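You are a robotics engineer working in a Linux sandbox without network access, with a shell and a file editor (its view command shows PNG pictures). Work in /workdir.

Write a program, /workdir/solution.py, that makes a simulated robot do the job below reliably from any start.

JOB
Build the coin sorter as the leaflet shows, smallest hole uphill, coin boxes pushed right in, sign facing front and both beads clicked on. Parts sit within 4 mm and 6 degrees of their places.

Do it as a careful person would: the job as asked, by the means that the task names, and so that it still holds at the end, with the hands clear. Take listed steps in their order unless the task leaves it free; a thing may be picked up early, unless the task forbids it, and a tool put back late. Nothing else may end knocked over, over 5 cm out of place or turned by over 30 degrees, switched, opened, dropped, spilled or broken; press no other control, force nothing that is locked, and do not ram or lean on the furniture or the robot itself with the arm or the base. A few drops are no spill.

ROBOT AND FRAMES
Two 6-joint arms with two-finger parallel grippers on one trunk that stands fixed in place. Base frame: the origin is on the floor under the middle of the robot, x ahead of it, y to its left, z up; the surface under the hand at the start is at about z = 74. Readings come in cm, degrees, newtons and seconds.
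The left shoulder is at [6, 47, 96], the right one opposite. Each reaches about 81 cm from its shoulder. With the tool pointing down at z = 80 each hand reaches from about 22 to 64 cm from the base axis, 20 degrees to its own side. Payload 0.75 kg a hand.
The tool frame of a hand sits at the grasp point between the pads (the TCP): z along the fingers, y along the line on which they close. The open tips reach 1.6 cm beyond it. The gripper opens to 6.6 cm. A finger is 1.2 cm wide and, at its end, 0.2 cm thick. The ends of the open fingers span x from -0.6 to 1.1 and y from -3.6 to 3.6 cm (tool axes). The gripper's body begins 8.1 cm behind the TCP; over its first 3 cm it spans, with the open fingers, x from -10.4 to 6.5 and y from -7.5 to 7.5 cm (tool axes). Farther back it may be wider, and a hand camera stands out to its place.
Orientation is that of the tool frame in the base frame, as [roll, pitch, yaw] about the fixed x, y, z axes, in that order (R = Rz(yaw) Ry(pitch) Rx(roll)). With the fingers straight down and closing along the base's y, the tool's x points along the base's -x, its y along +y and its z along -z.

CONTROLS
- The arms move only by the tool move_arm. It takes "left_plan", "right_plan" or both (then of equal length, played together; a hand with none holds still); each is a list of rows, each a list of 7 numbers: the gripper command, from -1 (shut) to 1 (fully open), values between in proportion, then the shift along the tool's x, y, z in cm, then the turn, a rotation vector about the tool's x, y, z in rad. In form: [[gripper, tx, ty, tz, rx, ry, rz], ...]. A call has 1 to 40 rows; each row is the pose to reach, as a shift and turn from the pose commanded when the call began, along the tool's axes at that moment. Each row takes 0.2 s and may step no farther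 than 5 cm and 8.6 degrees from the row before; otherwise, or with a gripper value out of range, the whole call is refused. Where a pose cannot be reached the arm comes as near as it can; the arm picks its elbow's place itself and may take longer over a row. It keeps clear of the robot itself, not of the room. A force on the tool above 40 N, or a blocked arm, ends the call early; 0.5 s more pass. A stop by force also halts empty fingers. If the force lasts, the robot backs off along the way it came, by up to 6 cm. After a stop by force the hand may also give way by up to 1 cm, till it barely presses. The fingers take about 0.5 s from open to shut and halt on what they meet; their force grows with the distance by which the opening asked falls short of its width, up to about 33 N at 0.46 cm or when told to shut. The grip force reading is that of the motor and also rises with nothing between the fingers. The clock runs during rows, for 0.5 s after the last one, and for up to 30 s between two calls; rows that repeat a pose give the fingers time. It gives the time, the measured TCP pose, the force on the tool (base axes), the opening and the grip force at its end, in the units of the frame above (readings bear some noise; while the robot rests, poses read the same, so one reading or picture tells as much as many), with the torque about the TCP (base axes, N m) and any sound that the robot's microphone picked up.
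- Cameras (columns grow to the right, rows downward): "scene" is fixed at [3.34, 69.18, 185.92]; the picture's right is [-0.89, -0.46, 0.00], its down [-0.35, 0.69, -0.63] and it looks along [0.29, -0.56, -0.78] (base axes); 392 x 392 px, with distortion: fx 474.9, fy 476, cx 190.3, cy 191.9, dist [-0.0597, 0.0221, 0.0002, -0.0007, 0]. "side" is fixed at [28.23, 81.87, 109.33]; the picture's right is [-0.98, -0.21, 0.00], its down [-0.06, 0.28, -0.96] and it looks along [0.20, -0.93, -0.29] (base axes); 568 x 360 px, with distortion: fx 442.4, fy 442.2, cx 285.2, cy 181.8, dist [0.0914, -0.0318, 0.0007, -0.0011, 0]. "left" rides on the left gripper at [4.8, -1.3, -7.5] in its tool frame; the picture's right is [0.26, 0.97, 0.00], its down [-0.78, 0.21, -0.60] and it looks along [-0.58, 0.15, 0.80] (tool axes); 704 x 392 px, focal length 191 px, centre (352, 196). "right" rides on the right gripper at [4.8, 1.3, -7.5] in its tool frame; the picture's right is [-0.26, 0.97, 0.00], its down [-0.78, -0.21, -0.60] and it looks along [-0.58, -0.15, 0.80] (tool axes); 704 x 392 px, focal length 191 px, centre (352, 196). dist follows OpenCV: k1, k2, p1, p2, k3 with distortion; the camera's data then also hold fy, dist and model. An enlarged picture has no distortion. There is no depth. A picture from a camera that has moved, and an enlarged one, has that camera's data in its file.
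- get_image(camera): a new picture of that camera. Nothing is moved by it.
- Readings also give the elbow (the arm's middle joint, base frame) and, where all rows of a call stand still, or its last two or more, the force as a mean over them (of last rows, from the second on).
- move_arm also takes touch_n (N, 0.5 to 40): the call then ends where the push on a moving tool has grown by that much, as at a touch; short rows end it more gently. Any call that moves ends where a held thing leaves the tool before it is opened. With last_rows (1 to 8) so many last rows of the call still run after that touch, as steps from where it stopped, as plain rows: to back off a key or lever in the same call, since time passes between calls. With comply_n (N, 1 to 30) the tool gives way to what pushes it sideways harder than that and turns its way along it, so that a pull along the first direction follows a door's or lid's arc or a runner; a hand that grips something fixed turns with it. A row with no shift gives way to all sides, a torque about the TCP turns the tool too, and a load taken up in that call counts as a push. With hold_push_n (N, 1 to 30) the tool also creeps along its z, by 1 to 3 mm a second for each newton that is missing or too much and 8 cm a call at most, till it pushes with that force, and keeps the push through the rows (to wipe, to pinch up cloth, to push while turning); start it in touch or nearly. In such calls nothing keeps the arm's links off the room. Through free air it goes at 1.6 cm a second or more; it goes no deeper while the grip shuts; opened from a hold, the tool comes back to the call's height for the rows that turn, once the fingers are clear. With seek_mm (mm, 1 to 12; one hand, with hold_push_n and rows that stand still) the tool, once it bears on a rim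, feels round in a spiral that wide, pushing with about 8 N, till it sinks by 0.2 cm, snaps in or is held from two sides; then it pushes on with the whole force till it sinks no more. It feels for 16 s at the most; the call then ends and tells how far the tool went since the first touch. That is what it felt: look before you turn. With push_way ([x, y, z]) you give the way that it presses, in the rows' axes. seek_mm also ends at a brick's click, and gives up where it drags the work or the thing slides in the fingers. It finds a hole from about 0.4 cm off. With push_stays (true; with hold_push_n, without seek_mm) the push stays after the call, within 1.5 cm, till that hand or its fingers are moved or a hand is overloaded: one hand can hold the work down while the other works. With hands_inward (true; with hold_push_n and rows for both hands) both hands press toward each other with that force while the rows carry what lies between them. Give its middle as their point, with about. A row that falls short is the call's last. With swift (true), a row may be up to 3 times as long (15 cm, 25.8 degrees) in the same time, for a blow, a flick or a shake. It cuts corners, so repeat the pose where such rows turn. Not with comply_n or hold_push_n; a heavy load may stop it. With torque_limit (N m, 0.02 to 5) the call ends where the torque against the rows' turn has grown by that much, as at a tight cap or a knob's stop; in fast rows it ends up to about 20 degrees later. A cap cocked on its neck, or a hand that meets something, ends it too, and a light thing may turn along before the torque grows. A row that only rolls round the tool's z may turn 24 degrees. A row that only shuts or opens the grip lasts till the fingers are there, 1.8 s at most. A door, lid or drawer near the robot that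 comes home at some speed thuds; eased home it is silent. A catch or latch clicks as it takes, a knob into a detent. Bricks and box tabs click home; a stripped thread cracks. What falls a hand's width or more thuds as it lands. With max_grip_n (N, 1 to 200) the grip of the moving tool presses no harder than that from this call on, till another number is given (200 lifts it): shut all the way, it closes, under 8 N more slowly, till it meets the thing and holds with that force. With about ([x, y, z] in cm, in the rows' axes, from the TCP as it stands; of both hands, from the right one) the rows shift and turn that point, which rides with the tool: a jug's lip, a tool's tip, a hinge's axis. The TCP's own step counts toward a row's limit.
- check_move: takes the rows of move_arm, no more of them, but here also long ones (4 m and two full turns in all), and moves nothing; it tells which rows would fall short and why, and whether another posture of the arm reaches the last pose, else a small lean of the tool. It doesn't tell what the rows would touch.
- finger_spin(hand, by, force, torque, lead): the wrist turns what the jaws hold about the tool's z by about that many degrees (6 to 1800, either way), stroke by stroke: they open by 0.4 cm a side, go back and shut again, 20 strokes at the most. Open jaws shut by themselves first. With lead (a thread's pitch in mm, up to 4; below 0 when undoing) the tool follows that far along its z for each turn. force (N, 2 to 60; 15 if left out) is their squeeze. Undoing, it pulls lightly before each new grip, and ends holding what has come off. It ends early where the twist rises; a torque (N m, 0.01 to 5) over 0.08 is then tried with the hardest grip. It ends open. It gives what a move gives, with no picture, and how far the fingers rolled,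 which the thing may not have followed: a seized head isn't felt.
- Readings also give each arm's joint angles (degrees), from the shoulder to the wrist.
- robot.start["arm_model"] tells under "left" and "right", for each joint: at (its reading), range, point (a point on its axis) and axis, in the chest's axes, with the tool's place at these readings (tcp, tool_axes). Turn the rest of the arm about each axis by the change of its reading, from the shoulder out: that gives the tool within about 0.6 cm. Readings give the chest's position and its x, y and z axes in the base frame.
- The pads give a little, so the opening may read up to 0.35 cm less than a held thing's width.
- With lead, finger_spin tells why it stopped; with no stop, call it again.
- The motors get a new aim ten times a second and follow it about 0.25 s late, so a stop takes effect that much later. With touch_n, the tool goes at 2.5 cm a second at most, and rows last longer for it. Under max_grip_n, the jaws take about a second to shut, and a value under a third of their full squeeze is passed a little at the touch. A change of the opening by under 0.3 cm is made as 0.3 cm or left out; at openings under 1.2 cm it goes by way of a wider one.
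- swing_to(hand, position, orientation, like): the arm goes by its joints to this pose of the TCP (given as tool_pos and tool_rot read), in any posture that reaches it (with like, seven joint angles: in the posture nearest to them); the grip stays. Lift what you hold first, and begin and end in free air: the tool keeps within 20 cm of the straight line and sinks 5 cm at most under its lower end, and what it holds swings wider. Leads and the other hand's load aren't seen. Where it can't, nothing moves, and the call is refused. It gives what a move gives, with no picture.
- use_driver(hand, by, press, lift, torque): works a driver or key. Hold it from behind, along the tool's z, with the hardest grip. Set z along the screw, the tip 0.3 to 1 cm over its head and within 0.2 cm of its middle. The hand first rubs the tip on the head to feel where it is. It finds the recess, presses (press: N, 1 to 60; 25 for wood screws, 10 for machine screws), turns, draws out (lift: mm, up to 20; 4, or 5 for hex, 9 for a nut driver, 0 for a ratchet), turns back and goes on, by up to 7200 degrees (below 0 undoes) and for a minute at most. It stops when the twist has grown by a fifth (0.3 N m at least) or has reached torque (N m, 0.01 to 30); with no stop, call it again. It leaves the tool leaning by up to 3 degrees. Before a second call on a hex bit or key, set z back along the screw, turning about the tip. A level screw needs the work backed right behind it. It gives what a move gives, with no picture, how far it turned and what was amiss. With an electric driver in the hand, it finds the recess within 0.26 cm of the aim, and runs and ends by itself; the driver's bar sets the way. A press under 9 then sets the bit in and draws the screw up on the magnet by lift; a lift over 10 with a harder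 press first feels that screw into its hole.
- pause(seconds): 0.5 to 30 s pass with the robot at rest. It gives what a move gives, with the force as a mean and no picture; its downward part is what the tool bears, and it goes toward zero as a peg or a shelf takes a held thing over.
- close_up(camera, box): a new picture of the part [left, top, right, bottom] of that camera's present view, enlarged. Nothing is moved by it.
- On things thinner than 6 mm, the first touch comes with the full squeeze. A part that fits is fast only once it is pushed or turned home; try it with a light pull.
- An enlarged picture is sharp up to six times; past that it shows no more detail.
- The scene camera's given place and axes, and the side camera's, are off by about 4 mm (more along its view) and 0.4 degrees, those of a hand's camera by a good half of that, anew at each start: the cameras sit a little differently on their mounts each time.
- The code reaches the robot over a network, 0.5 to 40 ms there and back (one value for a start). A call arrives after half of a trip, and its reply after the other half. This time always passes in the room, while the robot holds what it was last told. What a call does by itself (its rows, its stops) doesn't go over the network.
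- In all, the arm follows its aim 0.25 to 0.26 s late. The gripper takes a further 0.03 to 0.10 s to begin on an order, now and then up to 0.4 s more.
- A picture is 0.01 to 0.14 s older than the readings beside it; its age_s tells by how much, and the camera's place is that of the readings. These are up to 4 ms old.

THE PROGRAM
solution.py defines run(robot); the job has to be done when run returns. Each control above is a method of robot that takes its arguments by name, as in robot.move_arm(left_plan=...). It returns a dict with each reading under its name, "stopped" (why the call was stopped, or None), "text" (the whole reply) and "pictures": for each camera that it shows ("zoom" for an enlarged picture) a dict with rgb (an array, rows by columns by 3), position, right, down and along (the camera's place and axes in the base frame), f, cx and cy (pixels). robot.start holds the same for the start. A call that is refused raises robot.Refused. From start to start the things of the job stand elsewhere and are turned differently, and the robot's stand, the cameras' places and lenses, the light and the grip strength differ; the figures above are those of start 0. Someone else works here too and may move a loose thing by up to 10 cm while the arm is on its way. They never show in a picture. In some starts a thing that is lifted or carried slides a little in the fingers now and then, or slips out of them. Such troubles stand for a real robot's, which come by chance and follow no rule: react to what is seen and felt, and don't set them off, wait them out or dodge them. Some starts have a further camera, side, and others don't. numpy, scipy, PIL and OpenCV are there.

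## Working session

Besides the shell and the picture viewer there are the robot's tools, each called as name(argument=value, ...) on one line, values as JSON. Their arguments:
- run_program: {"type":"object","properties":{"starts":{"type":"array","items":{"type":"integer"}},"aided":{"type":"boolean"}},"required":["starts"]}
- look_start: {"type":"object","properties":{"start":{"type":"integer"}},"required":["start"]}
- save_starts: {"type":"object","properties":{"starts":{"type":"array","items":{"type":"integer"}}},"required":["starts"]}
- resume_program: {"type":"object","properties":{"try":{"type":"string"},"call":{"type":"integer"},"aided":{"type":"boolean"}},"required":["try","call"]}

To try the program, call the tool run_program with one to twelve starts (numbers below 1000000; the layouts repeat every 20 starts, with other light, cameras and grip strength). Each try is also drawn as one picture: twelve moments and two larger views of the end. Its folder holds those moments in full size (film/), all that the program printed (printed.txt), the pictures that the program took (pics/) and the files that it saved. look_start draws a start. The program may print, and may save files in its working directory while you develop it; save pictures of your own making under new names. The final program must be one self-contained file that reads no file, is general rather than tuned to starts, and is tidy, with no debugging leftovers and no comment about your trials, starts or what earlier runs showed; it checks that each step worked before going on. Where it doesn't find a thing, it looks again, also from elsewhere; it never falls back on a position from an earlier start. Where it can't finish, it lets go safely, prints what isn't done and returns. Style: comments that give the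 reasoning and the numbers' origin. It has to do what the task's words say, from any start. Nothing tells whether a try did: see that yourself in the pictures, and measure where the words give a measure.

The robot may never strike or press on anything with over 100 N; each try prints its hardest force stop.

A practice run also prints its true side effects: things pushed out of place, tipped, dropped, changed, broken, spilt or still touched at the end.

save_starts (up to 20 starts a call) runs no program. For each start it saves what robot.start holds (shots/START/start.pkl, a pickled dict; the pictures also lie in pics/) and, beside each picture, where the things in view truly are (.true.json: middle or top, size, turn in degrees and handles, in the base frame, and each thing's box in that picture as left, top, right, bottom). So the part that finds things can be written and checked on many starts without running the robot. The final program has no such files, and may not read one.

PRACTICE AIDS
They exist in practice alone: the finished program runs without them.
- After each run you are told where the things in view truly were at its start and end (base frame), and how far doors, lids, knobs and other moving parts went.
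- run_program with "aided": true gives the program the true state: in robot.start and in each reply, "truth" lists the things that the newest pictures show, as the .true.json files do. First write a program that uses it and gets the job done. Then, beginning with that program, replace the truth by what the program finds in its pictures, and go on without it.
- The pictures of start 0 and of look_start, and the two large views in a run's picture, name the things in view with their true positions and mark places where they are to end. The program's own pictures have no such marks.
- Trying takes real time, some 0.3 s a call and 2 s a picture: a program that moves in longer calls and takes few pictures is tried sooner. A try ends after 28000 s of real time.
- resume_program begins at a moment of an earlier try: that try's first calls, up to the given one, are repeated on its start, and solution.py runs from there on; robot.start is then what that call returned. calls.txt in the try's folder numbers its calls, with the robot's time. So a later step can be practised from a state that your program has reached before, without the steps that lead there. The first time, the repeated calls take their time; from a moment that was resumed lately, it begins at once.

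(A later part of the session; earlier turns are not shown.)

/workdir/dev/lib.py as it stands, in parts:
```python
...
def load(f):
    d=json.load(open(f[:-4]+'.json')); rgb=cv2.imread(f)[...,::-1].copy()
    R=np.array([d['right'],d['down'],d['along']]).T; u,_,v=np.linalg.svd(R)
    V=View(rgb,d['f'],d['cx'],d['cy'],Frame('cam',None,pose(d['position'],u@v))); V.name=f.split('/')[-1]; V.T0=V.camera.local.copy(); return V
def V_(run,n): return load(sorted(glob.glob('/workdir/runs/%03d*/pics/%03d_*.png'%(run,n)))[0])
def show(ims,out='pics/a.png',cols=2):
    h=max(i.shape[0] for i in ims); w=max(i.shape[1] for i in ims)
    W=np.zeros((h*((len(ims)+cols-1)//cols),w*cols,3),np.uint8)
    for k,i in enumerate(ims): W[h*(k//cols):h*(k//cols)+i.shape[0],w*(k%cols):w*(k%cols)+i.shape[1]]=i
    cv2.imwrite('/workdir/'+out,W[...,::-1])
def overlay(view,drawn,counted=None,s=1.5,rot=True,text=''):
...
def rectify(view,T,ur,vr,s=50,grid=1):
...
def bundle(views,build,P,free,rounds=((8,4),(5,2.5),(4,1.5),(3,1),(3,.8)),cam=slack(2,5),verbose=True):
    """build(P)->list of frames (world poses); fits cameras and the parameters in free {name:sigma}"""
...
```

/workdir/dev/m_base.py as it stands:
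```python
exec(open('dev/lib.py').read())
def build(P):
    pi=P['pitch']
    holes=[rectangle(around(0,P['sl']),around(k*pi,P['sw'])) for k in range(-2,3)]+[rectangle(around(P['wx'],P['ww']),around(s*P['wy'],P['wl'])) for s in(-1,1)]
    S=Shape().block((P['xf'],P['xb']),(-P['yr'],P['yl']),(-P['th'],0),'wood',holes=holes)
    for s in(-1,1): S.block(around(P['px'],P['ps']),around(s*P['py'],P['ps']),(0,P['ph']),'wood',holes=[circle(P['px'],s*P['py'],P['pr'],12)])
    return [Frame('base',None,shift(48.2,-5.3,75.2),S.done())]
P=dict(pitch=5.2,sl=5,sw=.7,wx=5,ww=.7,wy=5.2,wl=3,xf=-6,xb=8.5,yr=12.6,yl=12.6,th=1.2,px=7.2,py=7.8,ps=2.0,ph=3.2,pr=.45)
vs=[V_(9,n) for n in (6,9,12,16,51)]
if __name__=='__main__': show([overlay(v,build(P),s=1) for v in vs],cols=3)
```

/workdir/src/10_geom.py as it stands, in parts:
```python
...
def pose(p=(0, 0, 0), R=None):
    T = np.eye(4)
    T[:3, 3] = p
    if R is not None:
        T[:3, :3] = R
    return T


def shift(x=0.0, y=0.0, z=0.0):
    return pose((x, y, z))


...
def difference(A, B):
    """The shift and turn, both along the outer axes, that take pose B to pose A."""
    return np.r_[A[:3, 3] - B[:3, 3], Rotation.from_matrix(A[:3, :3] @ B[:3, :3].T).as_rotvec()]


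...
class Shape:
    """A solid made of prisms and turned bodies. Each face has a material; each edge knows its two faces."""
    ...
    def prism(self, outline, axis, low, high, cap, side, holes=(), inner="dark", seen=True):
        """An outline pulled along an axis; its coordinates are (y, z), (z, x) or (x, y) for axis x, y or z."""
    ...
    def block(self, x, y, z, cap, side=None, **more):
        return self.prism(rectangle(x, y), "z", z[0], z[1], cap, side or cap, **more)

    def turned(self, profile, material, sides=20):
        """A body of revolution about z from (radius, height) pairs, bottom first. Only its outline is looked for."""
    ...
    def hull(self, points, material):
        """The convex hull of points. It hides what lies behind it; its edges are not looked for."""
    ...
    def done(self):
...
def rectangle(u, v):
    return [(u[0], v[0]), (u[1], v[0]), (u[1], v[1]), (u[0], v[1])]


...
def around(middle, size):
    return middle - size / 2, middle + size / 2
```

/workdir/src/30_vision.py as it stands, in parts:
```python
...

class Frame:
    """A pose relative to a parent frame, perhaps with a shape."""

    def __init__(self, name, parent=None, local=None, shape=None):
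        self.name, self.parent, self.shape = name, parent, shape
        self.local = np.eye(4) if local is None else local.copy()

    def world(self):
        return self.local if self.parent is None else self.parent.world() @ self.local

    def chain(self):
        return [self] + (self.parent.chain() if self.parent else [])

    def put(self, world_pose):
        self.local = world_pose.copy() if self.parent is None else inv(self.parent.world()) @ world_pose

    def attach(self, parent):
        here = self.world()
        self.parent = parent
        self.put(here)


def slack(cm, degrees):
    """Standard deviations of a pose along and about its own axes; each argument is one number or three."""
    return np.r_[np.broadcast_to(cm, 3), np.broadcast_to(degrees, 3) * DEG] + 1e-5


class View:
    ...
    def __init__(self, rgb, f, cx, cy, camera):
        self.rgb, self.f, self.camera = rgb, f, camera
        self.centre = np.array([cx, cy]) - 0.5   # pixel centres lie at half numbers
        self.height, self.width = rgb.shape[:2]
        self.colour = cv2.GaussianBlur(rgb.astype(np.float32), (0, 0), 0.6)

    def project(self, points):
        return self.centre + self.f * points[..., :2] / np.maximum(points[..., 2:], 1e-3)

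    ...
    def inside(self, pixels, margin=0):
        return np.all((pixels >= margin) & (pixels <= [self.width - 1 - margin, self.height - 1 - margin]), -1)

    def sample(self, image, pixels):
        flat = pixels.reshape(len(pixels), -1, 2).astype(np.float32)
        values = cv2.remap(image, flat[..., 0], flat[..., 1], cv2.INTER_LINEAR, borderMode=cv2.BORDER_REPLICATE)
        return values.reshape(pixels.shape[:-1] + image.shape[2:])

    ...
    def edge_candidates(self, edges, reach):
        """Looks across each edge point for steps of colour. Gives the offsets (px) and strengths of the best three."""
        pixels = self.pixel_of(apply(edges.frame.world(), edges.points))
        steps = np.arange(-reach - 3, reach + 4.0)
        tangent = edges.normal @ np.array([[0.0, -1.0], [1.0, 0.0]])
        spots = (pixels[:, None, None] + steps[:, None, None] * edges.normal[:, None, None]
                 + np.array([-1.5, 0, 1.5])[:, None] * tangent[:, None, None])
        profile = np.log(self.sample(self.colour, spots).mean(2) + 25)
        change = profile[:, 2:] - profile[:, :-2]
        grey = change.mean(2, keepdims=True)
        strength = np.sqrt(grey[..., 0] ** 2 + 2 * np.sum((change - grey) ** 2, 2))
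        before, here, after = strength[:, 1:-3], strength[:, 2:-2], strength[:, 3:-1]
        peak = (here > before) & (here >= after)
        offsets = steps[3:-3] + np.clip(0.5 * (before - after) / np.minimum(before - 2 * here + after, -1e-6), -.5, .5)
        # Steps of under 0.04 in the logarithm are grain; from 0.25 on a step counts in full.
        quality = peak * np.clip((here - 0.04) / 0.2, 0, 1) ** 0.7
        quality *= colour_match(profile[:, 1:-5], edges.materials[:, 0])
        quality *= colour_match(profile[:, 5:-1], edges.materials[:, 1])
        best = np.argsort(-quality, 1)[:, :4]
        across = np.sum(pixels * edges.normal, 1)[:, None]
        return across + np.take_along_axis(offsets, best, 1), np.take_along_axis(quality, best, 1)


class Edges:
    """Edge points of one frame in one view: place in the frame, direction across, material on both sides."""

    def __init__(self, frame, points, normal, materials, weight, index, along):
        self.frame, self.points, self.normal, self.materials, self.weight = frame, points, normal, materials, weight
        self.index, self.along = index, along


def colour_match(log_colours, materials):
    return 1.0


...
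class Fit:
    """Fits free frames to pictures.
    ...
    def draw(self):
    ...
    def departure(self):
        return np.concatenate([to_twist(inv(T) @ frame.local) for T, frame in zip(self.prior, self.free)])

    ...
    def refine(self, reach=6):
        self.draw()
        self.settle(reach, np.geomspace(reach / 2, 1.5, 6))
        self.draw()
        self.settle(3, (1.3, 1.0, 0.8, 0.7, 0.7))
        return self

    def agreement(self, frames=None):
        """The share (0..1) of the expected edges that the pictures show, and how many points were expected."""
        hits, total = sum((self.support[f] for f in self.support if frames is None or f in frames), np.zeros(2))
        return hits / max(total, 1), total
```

View /workdir/pics/a.png

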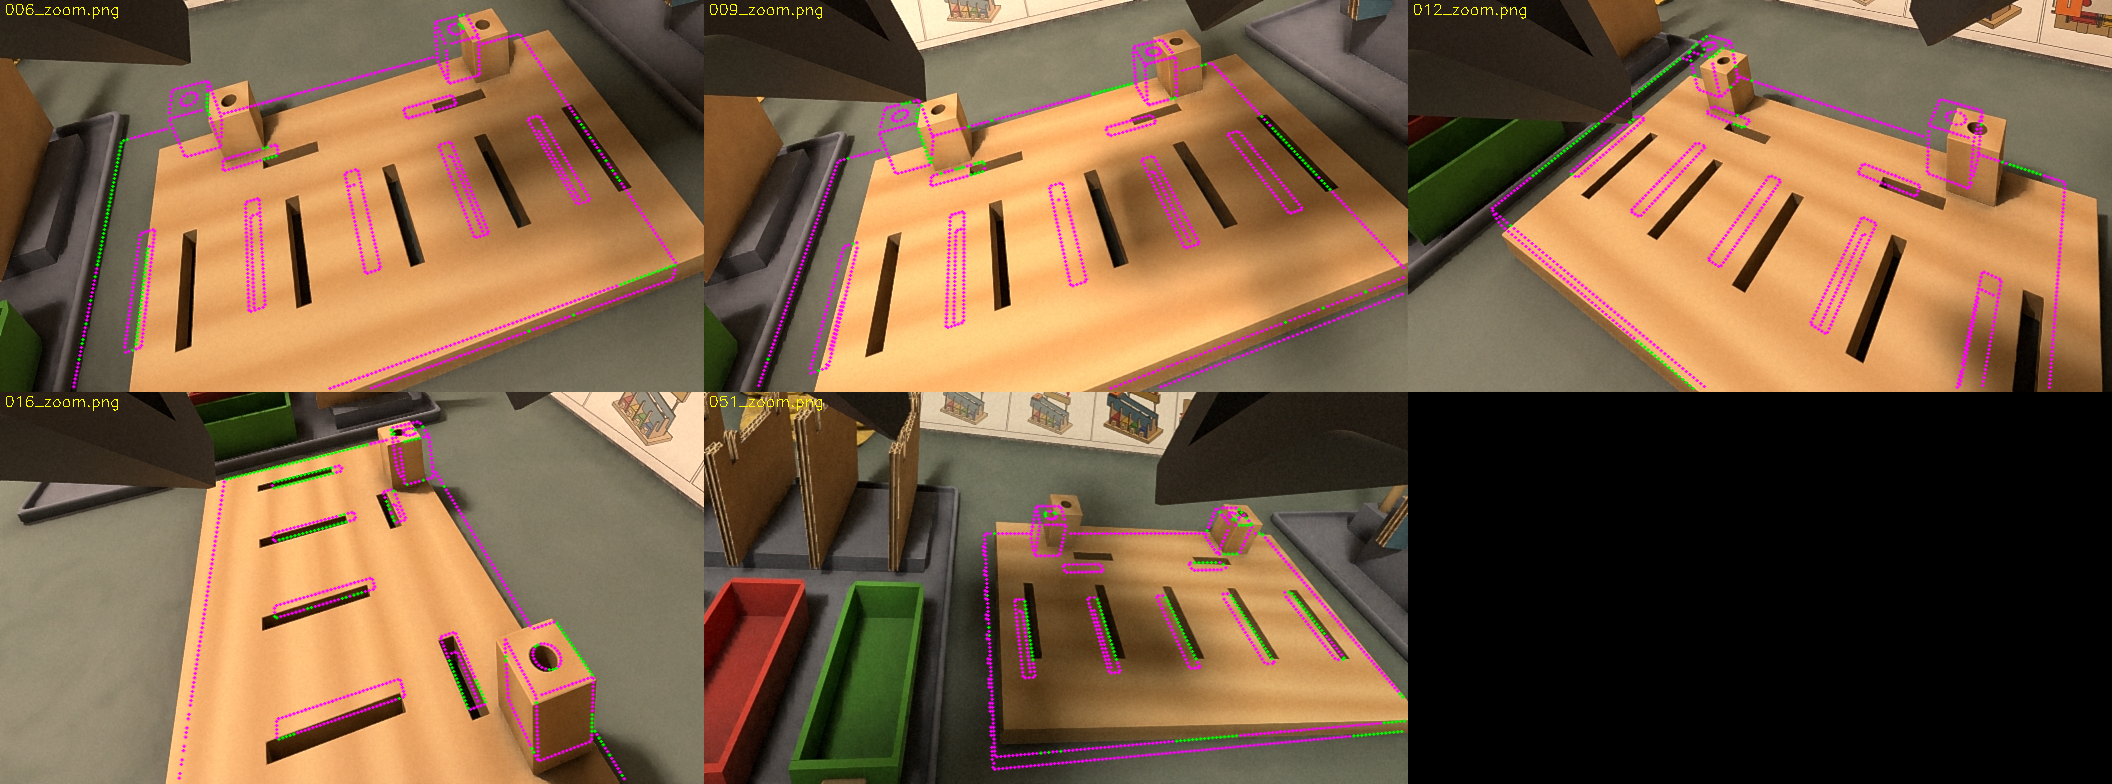

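```bash
cd /workdir; python3 - <<'E'
s=open('src/30_vision.py').read()
s=s.replace('''

class Edges:''','''
    def edge_maps(self, spread):
        """For eight directions, how clear an edge lies within spread px of each pixel; nearer ones count more."""
        if not self.maps:
            logs = np.log(self.colour + 25)
            logs = cv2.transform(logs, OPPONENT)
            gx, gy = (cv2.Sobel(logs, cv2.CV_32F, *d, scale=0.25) for d in ((1, 0), (0, 1)))
            xx, xy, yy = (cv2.GaussianBlur((a * b).sum(2), (3, 3), 0.6) for a, b in ((gx, gx), (gx, gy), (gy, gy)))
            angle = 0.5 * np.arctan2(2 * xy, xx - yy)
            clear = np.clip((np.sqrt(np.sqrt((xx - yy) ** 2 + 4 * xy ** 2)) - 0.05) / 0.2, 0, 1)
            self.maps[0] = np.array([clear * np.maximum(np.cos(2 * (angle - np.float32(k * np.pi / 8))), 0) ** 4
                                     for k in range(8)])
        if spread not in self.maps:
            disc = cv2.getStructuringElement(cv2.MORPH_ELLIPSE, (2 * (spread // 2) + 1,) * 2)
            near = np.array([cv2.GaussianBlur(cv2.dilate(m, disc), (0, 0), spread / 2.5) for m in self.maps[0]])
            # In clutter every direction answers; that proves nothing.
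            self.maps[spread] = near - 0.7 * near.mean(0)
        return self.maps[spread]


class Edges:''')
s=s.replace('''(0, 0), 0.6)

    def project''','''(0, 0), 0.6)
        self.maps = {}

    def project''')
s=s.replace('''class Frame:''','''# Brightness and two colour differences of log RGB, scaled so that both kinds of step count alike.
OPPONENT = np.array([[1 / 3, 1 / 3, 1 / 3], [1, -1, 0], [0.577, 0.577, -1.155]], np.float32)
RANDOM = np.random.default_rng(0)


class Frame:''',1)
s=s.replace('''    def agreement(''','''    def guesses(self, frames, rounds=(9, 5, 3), count=3000, keep=3):
        """Samples poses of some free frames within their slack and narrows in on the best few."""
        self.draw()
        columns = np.concatenate([6 * self.free.index(f) + np.arange(6) for f in frames])
        sigma = self.stiffness[columns] ** -0.5
        total = sum(len(edges.points) for _, edges in self.groups)
        if not total:
            return []
        probes = []
        for view, edges in self.groups:
            pick = RANDOM.random(len(edges.points)) < 350 / total
            if pick.any():
                bins = np.rint(np.arctan2(edges.normal[pick, 1], edges.normal[pick, 0]) * 8 / np.pi).astype(int) % 8
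                probes.append((view, edges.frame, edges.points[pick], bins, edges.weight[pick]))

        def poses(frame, moved):
            local = moved.get(frame, frame.local[None])
            return local if frame.parent is None else poses(frame.parent, moved) @ local

        def locals_at(twists):
            moved = {}
            for k, frame in enumerate(frames):
                step = np.tile(np.eye(4), (len(twists), 1, 1))
                step[:, :3, :3] = Rotation.from_rotvec(twists[:, 6 * k + 3:6 * k + 6]).as_matrix()
                step[:, :3, 3] = twists[:, 6 * k:6 * k + 3]
                moved[frame] = frame.local @ step
            return moved

        def pixels_at(twists):
            moved = locals_at(twists)
            for view, frame, points, bins, weight in probes:
                T = (inv(poses(view.camera, moved)) @ poses(frame, moved)).astype(np.float32)
                seen = points.astype(np.float32) @ T[:, :3, :3].transpose(0, 2, 1) + T[:, None, :3, 3]
                yield view, np.broadcast_to(view.project(seen), (len(twists), len(points), 2)), bins, weight

        def scores(twists, spread):
            value = 0
            for view, pixels, bins, weight in pixels_at(twists):
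                x, y = np.clip(pixels + 0.5, 0, [view.width - 1, view.height - 1]).astype(int).transpose(2, 0, 1)
                value = value + (view.edge_maps(spread)[bins, y, x] * view.inside(pixels, 1)) @ weight
            return value / min(total, 350) - 0.002 * np.sum((twists / sigma) ** 2, 1)

        # How far the picture moves with each coordinate: steps are then scaled to move it by a given amount.
        unit = np.concatenate([p for _, p, _, _ in pixels_at(np.r_[[0 * sigma], np.diag(sigma * 0.01)])], 1)
        motion = (unit[1:] - unit[0]).reshape(len(sigma), -1) * 100
        metric = motion @ motion.T / unit.shape[1]

        def best_distinct(twists, value, apart, number):
            chosen = []
            for k in np.argsort(-value)[:600]:
                gaps = (twists[chosen] - twists[k]) / sigma
                if np.all(np.sum(gaps @ metric * gaps, 1) > apart ** 2):
                    chosen.append(k)
                    if len(chosen) == number:
                        break
            return twists[chosen]

        twists = RANDOM.standard_normal((count, len(sigma))) * sigma * 1.2
        twists[0] = 0
        value = scores(twists, rounds[0])
        for spread in (rounds[0], *rounds, rounds[-1]):
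            leaders = best_distinct(twists, value, spread, 12)
            root = np.linalg.cholesky(inv(np.eye(len(sigma)) * 2 + metric / (0.45 * spread) ** 2))
            twists = np.repeat(leaders, 60, 0)
            twists += RANDOM.standard_normal(twists.shape) @ root.T * sigma * (np.arange(len(twists)) % 60 > 0)[:, None]
            value = scores(twists, spread)
        leaders = best_distinct(twists, value, 4, keep)
        moved = locals_at(leaders)
        return [{frame: moved[frame][k] for frame in frames} for k in range(len(leaders))]

    def search(self, frames, **how):
        """Refines from each of the best guesses and keeps the result that the pictures bear out best."""
        start, best = [frame.local.copy() for frame in self.free], None
        for guess in self.guesses(frames, **how):
            for frame, local in zip(self.free, start):
                frame.local = guess.get(frame, local).copy()
            share, total = self.refine().agreement()
            merit = (share - 0.25) * total - self.stiffness @ self.departure() ** 2
            if best is None or merit > best[0]:
                best = merit, [frame.local.copy() for frame in self.free], self.support, self.covariance
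        if best:
            _, found, self.support, self.covariance = best
            for frame, local in zip(self.free, found):
                frame.local = local
        return self

    def agreement(''')
open('src/30_vision.py','w').write(s)
E
cat >> dev/m_base.py <<'E'
E
python3 - <<'E'
exec(open('/workdir/dev/m_base.py').read().replace("__name__=='__main__'","0"))
fr=build(P)
for v in vs:
    t=time.time(); F=Fit([(v,fr,fr)],{v.camera:slack(1,3)}).search([v.camera],rounds=(15,9,5)); print(F.agreement(),time.time()-t)
fr=bundle(vs,build,P,{k:.3 for k in P if k!='pitch'},rounds=((12,6),(8,4),(5,2.5),(4,1.5),(3,1),(3,.8)))
for v in vs: print(difference(v.camera.local,v.T0)/slack(1,1))
show([overlay(v,fr,s=1) for v in vs],cols=3)
E
```

```text
(np.float64(0.6654440968936834), np.float64(891.8000000000001)) 0.3533461093902588
(np.float64(0.667973133352366), np.float64(817.0)) 0.32817888259887695
(np.float64(0.6406100290882951), np.float64(783.8)) 0.3114175796508789
(np.float64(0.5959825059099291), np.float64(637.8000000000001)) 0.3121154308319092
(np.float64(0.7157076514699593), np.float64(692.4)) 0.3098294734954834
sl=5.069(0.013) sw=0.651(0.004) wx=5.053(0.010) ww=0.647(0.011) wy=5.002(0.012) wl=3.083(0.022) xf=-5.992(0.008) xb=8.214(0.014) yr=12.503(0.008) yl=12.506(0.008) th=1.442(0.013) px=6.907(0.012) py=7.496(0.006) ps=2.179(0.007) ph=3.389(0.011) pr=0.413(0.008)
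[-0.367  1.15  -0.313  2.068 -1.436 -0.477]
[-0.513  1.24  -0.264  2.148 -1.15  -0.026]
[-0.383  1.224 -0.336  1.396 -1.373 -1.003]
[-0.479  1.077 -0.438 -0.543 -0.814 -2.177]
[-0.492  0.607 -0.328 -1.423  1.151  1.917]
```

View /workdir/pics/a.png

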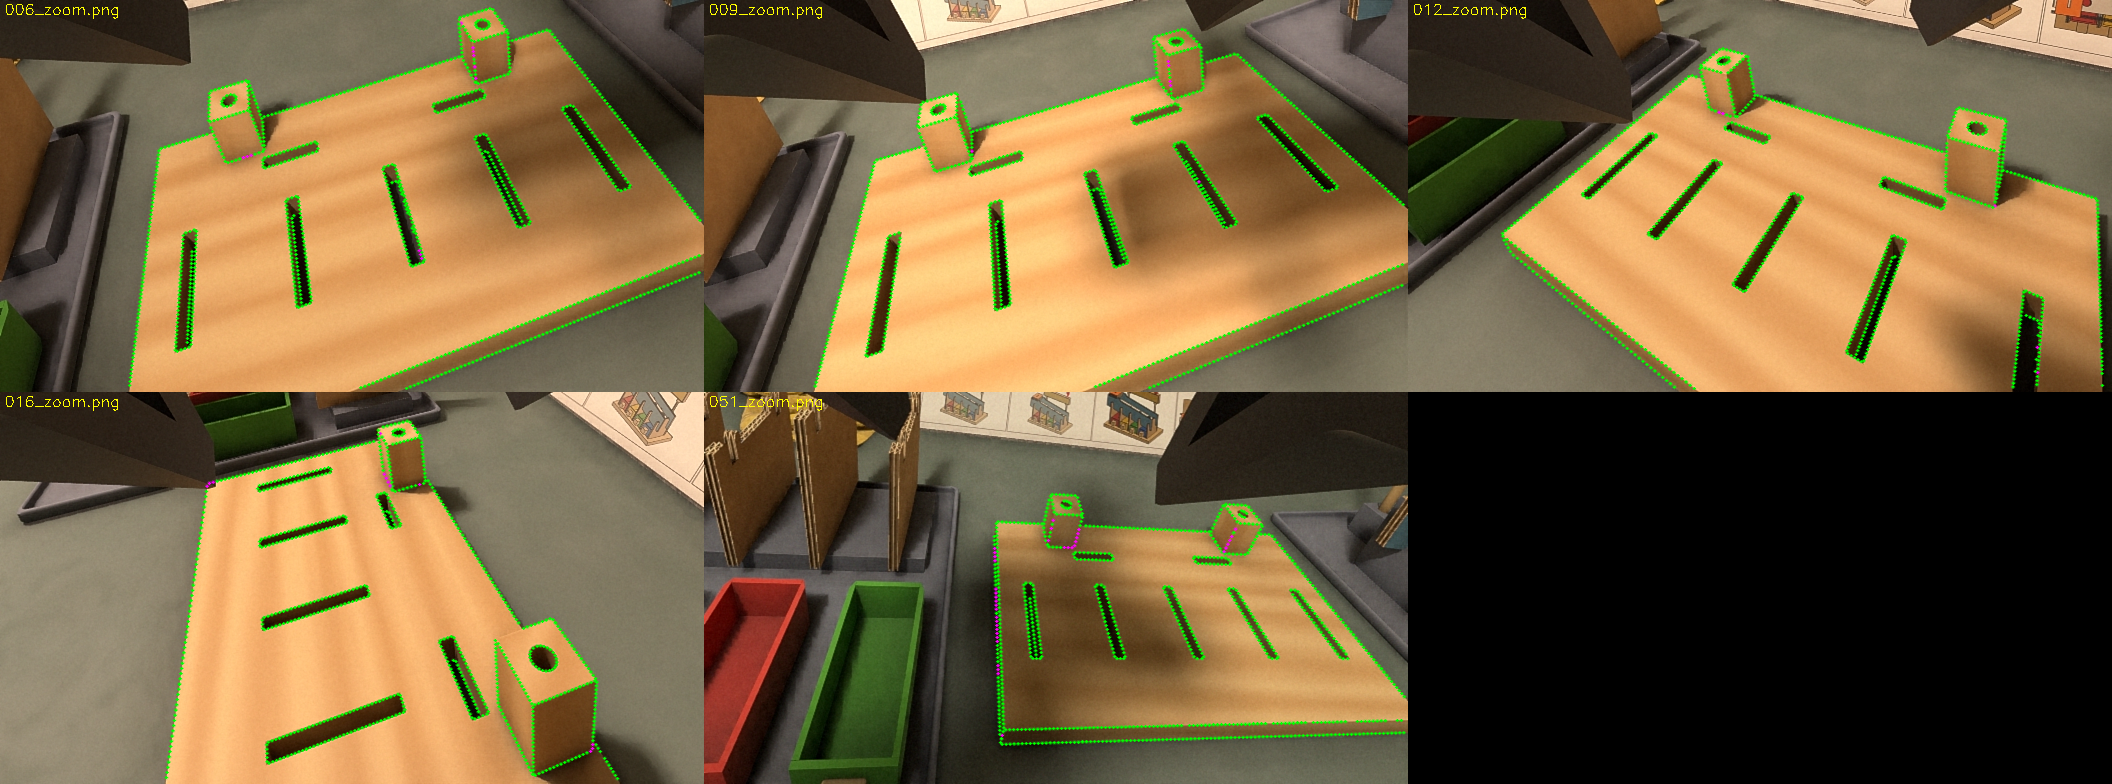

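```bash
cd /workdir; python3 - <<'E'
s=open('src/30_vision.py').read()
a=s.index("        profile = np.log(self.sample"); b=s.index("        quality *= colour_match(profile[:, 1:-5]")
s=s[:a]+'''        plain = self.sample(self.colour, spots).mean(2)
        profile = np.log(plain + 25)
        strength = norm((plain[:, 2:] - plain[:, :-2]) @ OPPONENT.T, axis=2)
        before, here, after = strength[:, 1:-3], strength[:, 2:-2], strength[:, 3:-1]
        peak = (here > before) & (here >= after)
        offsets = steps[3:-3] + np.clip(0.5 * (before - after) / np.minimum(before - 2 * here + after, -1e-6), -.5, .5)
        # Steps of under 0.04 in the logarithm are grain; from 0.25 on a step counts in full.
        contrast = norm((profile[:, 4:-2] - profile[:, 2:-4]) @ OPPONENT.T, axis=2)
        quality = peak * np.clip((contrast - 0.04) / 0.2, 0, 1) ** 0.7
'''+s[b:]
open('src/30_vision.py','w').write(s)
E
cat > dev/m_left.py <<'E'
exec(open('dev/lib.py').read())
def rib(P,H,end=False):
    top=H-P['tab']
    half=[(P['tw']-P['tc'],-P['tab']),(P['tw'],-P['tab']+P['tcz']),(P['tw'],0),(4.6,0),(4.6,top),(P['no']+P['nc'],top),(P['no'],top-P['ncz']),(P['no'],top-P['nd']),(P['ni'],top-P['nd']),(P['ni'],top-P['lh']-P['lc']),(P['ni']-P['lcx'],top-P['lh']),(P['li']+P['lcx2'],top-P['lh']),(P['li'],top-P['lh']-P['lc2']),(P['li'],top-P['bed'])]
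    if end:
        t2=top-P['e0']
        half=half[:4]+[(4.6,t2),(P['no']+P['nc'],t2),(P['no'],t2-P['ncz']),(P['no'],t2-P['nd']),(P['ni'],t2-P['nd']),(P['ni'],top-P['e1']),(P['e2'],top)]
    pts=half+[(-x,z) for x,z in half[::-1]]
    return Shape().prism([(z,x) for x,z in pts],'y',-.3,.3,'card','flute').done()
def box(P,m):
    w=P['bw']; S=Shape()
    S.block((-4.5,4.5),(-2.15,2.15),(P['bf'],3.4),m,holes=[rectangle((-4.5+w,4.5-w),(-2.15+w,2.15-w))],inner=m)
    S.block((-4.5,4.5),(-2.15,2.15),(0,P['bf']),m)
    S.block((-6.3,-4.5),(-P['kw'],P['kw']),(P['k0'],P['k1']),'wood')
    return S.done()
def blk(P):
    o=[(P['sb'],0),(P['sb'],P['sh']),(3.2,P['sh']),(3.2,2.4)]; o=o+[(-y,z) for y,z in o[::-1]]
    S=Shape().block((-2.2,2.2),(-3.2,3.2),(P['sh'],2.4),'orange','flute',holes=[rectangle(around(P['sx'],P['sw']),around(0,P['sl']))])
    return S.block((-2.2,2.2),(-P['sb'],P['sb']),(0,P['sh']),'flute').done()
def bead(P): return Shape().turned([(P['r'],0),(P['r'],P['h']-P['rc']),(P['r']-P['rc']*.3,P['h']-P['rc']*.3),(P['r']-P['rc'],P['h'])],'red').done()
def build(P):
    F=[]
    for y,H in zip((13.7,18.7,23.7,28.7,33.7),(10.967,12.8,10.05,10.0,11.883)): F.append(Frame('rib',None,shift(56,y,74.6+P['tab']),rib(P,H+P['dH'] if H!=10 else H,H==10)))
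    for y,m in zip((13.5,20.3,27.1,33.9),('green','red','blue','yellow')): F.append(Frame('box',None,shift(P['bx'],y,74.4),box(P,m)))
    F.append(Frame('blk',None,shift(33.2,29.7,74.4),blk(P)))
    for y in('y1','y2'): F.append(Frame('bead',None,shift(P['ex'],P[y],74.4),bead(P)))
    S=Shape().block((P['x0'],P['x1']),(P['ya'],P['yb']),(74,P['rim']),'tray',holes=[rectangle((P['x0']+P['rw'],P['x1']-P['rw']),(P['ya']+P['rw'],P['yb']-P['rw']))],inner='tray').block((P['x0']+P['rw'],P['x1']-P['rw']),(P['ya']+P['rw'],P['yb']-P['rw']),(74,74.4),'tray',seen=False)
    S.block(around(56,P['rkx']),around(23.7,P['rky']),(74.4,74.6+P['tab']),'tray')
    F.append(Frame('tray',None,None,S.done()))
    return F
P=dict(tab=1.2,tw=2.5,tc=.4,tcz=.5,no=2.8,ni=2.15,nc=.2,ncz=.3,nd=1.6,lh=.3,lc=.3,lcx=.1,li=1.9,lcx2=.05,lc2=.2,bed=.9,e0=.9,e1=.7,e2=1.5,dH=0,bw=.3,bf=.3,kw=.9,k0=.9,k1=2.7,sb=2.3,sh=.6,sx=0,sw=.45,sl=3,r=.8,h=1.8,rc=.3,bx=44.6,ex=33.2,y1=20.7,y2=15.7,x0=29.5,x1=61,ya=9.5,yb=38,rim=74.7,rw=.4,rkx=6.4,rky=23)
try: P.update(json.load(open('dev/left.json')))
except Exception: pass
def fingers(v,h,w=6.61):
    s=-1 if h=='left' else 1
    c,sn=np.cos(14.8*DEG),np.sin(14.8*DEG); c2,s2=np.cos(36.7*DEG),np.sin(36.7*DEG)
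    C=pose([4.72,1.27*s,-7.5],np.array([[-sn*s,c,0],[-c*c2,-sn*c2*s,-s2],[-c*s2,-sn*s2*s,c2]]).T)
    S=Shape()
    for k in(-1,1):
        for pts in ([(1.2,-.03,1.5),(.1,-.03,1.5),(1.2,.3,1.5),(.1,.3,1.5),(-1.6,.65,-6),(2.2,.55,-3.9),(2.2,.65,-6),(2.2,2.7,-4),(-1.6,2.7,-6),(2.2,2.7,-6)],[(x,y,z) for x,z in((2,-3.8),(2.75,-4.3),(2.95,-5),(2.75,-5.7),(2.2,-6.1)) for y in(.55,2.7)],[(x,y,z) for x in(-1.6,2.25) for y in(.65,2.7) for z in(-6,-9)]):
            S.hull(np.array(pts)*[1,k,1]+[0,k*w/2,0],'finger')
    v.extra=[Frame('f',v.camera,inv(C),S.done())]
E
python3 - <<'E'
exec(open('/workdir/dev/m_left.py').read())
vs=[V_(9,n) for n in (50,51,56,59,63,64,67,70)]+[V_(7,n) for n in (26,28,30,33,35,39,41,43,46)]
fr=build(P)
for v in vs:
    fingers(v,'left'); F=Fit([(v,fr+v.extra,fr)],{v.camera:slack(.7,2)}).search([v.camera],rounds=(21,11,5) if v.f>400 else (9,5,3)); print(v.name,np.round(F.agreement(),2),difference(v.camera.local,v.T0)/slack(1,1))
pickle.dump([v.camera.local for v in vs],open('dev/left_cams.pkl','wb'))
show([overlay(v,fr+v.extra,fr,s=1) for v in [vs[i] for i in (0,2,3,5,6,7,8,12,16)]],cols=3)
E
```

```text
050_left.png [  0.78 878.8 ] [-0.858  0.154  0.049 -1.835  0.335  1.406]
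051_zoom.png [  0.76 901.4 ] [-0.538 -0.008 -0.071 -1.55   0.55   1.811]
056_zoom.png [  0.65 969.6 ] [-0.089  0.363 -0.067 -0.308  0.947  1.973]
059_zoom.png [   0.52 1289.4 ] [-0.169  0.266  0.05  -0.415  0.238  2.237]
063_left.png [  0.79 780.6 ] [-0.454 -0.228  0.104 -1.25   0.379  2.092]
064_zoom.png [   0.62 1578.8 ] [-0.454 -0.094 -0.019 -1.553  0.164  2.009]
067_zoom.png [  0.71 737.6 ] [-0.424  0.081 -0.043 -1.229  1.467  2.05 ]
070_zoom.png [  0.45 514.6 ] [-0.324  0.308  0.122 -1.891  2.25   1.367]
026_zoom.png [  0.52 694.4 ] [-0.252 -0.197  0.073 -0.633  0.318  2.44 ]
028_zoom.png [  0.57 959.6 ] [-0.739 -0.11   0.343 -1.227  1.927  2.348]
030_zoom.png [   0.62 1434.8 ] [-0.589 -0.394  0.108 -0.175 -0.199  2.466]
033_zoom.png [   0.68 1573.8 ] [-0.431 -0.023  0.088 -1.575  1.701  2.044]
035_zoom.png [   0.66 1150.8 ] [-0.327 -0.017  0.109 -1.245  0.063  2.058]
039_zoom.png [   0.65 1103.2 ] [-0.169  0.343  0.033 -0.554  0.367  2.317]
041_zoom.png [   0.64 1133.8 ] [-0.164  0.202  0.062 -0.961  0.37   2.371]
043_zoom.png [   0.71 1068.2 ] [-0.162  0.169  0.104 -0.581  0.168  2.089]
046_zoom.png [   0.64 1273.  ] [-0.301  0.393  0.011  0.103  0.707  2.79 ]
```

View /workdir/pics/a.png

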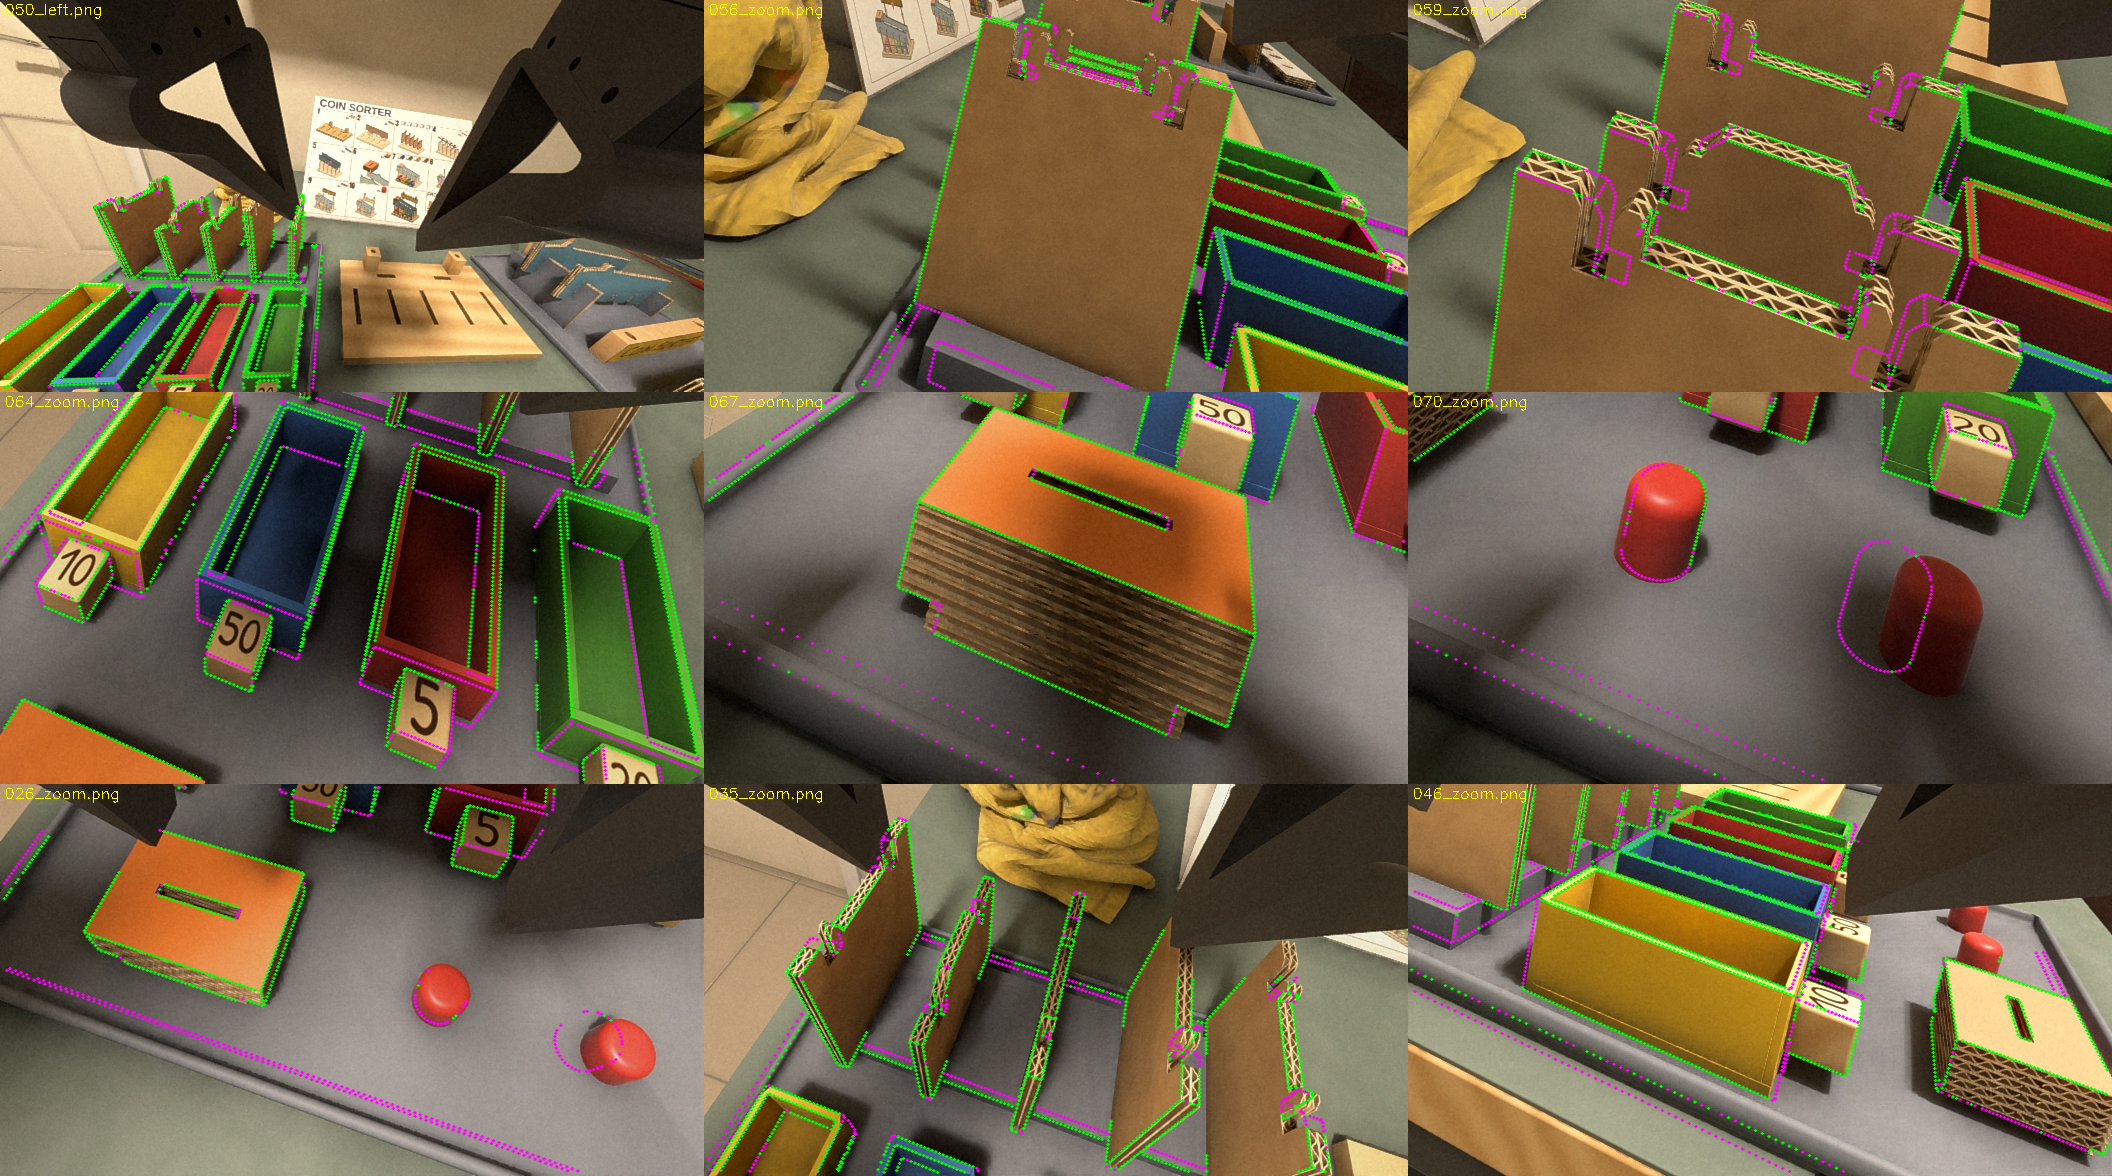

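```bash
cd /workdir; python3 - <<'E'
exec(open('/workdir/dev/m_left.py').read())
vs=[V_(9,n) for n in (50,51,56,59,63,64,67,70)]+[V_(7,n) for n in (26,28,30,33,35,39,41,43,46)]
for v,T in zip(vs,pickle.load(open('dev/left_cams.pkl','rb'))): v.camera.local=T; fingers(v,'left')
P.update(no=3.25,ni=2.55,y2=14.7,r=.85,sb=2.45,x0=28.7,sl=3.1)
fr=bundle(vs,build,P,{k:.3 for k in 'tab no ni nd bed e0 dH bw bf kw k0 k1 sb sh sx sw sl r h bx ex y1 y2 x0 x1 ya yb rkx rky'.split()},rounds=((10,5),(6,3),(4,1.5),(3,1)))
json.dump(P,open('dev/left.json','w')); pickle.dump([v.camera.local for v in vs],open('dev/left_cams.pkl','wb'))
T=lambda y: pose([56,y,74.6+P['tab']],np.array([[-1,0,0],[0,0,1],[0,1,0]]).T)
show([rectify(vs[3],T(34.0),(-5,5),(7.5,11.5),s=100),rectify(vs[3],T(29.0),(-5,5),(5.5,9.5),s=100),rectify(vs[2],T(34.0),(-5,5),(7.5,11.5),s=100),rectify(vs[15],T(19.0),(-5,5),(8.5,12.5),s=100)],cols=2)
E
```

```text
tab=1.298(0.008) no=3.242(0.003) ni=2.561(0.004) nd=1.799(0.007) bed=0.999(0.004) e0=0.801(0.007) dH=0.033(0.005) bw=0.276(0.004) bf=0.141(0.010) kw=0.884(0.003) k0=0.816(0.006) k1=2.544(0.006) sb=2.502(0.008) sh=0.618(0.008) sx=-0.011(0.005) sw=0.353(0.009) sl=3.168(0.025) r=0.892(0.004) h=1.764(0.012) bx=44.693(0.004) ex=33.164(0.010) y1=20.721(0.009) y2=14.717(0.011) x0=28.591(0.006) x1=61.321(0.010) ya=9.756(0.012) yb=37.693(0.008) rkx=6.946(0.018) rky=24.002(0.032)
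```

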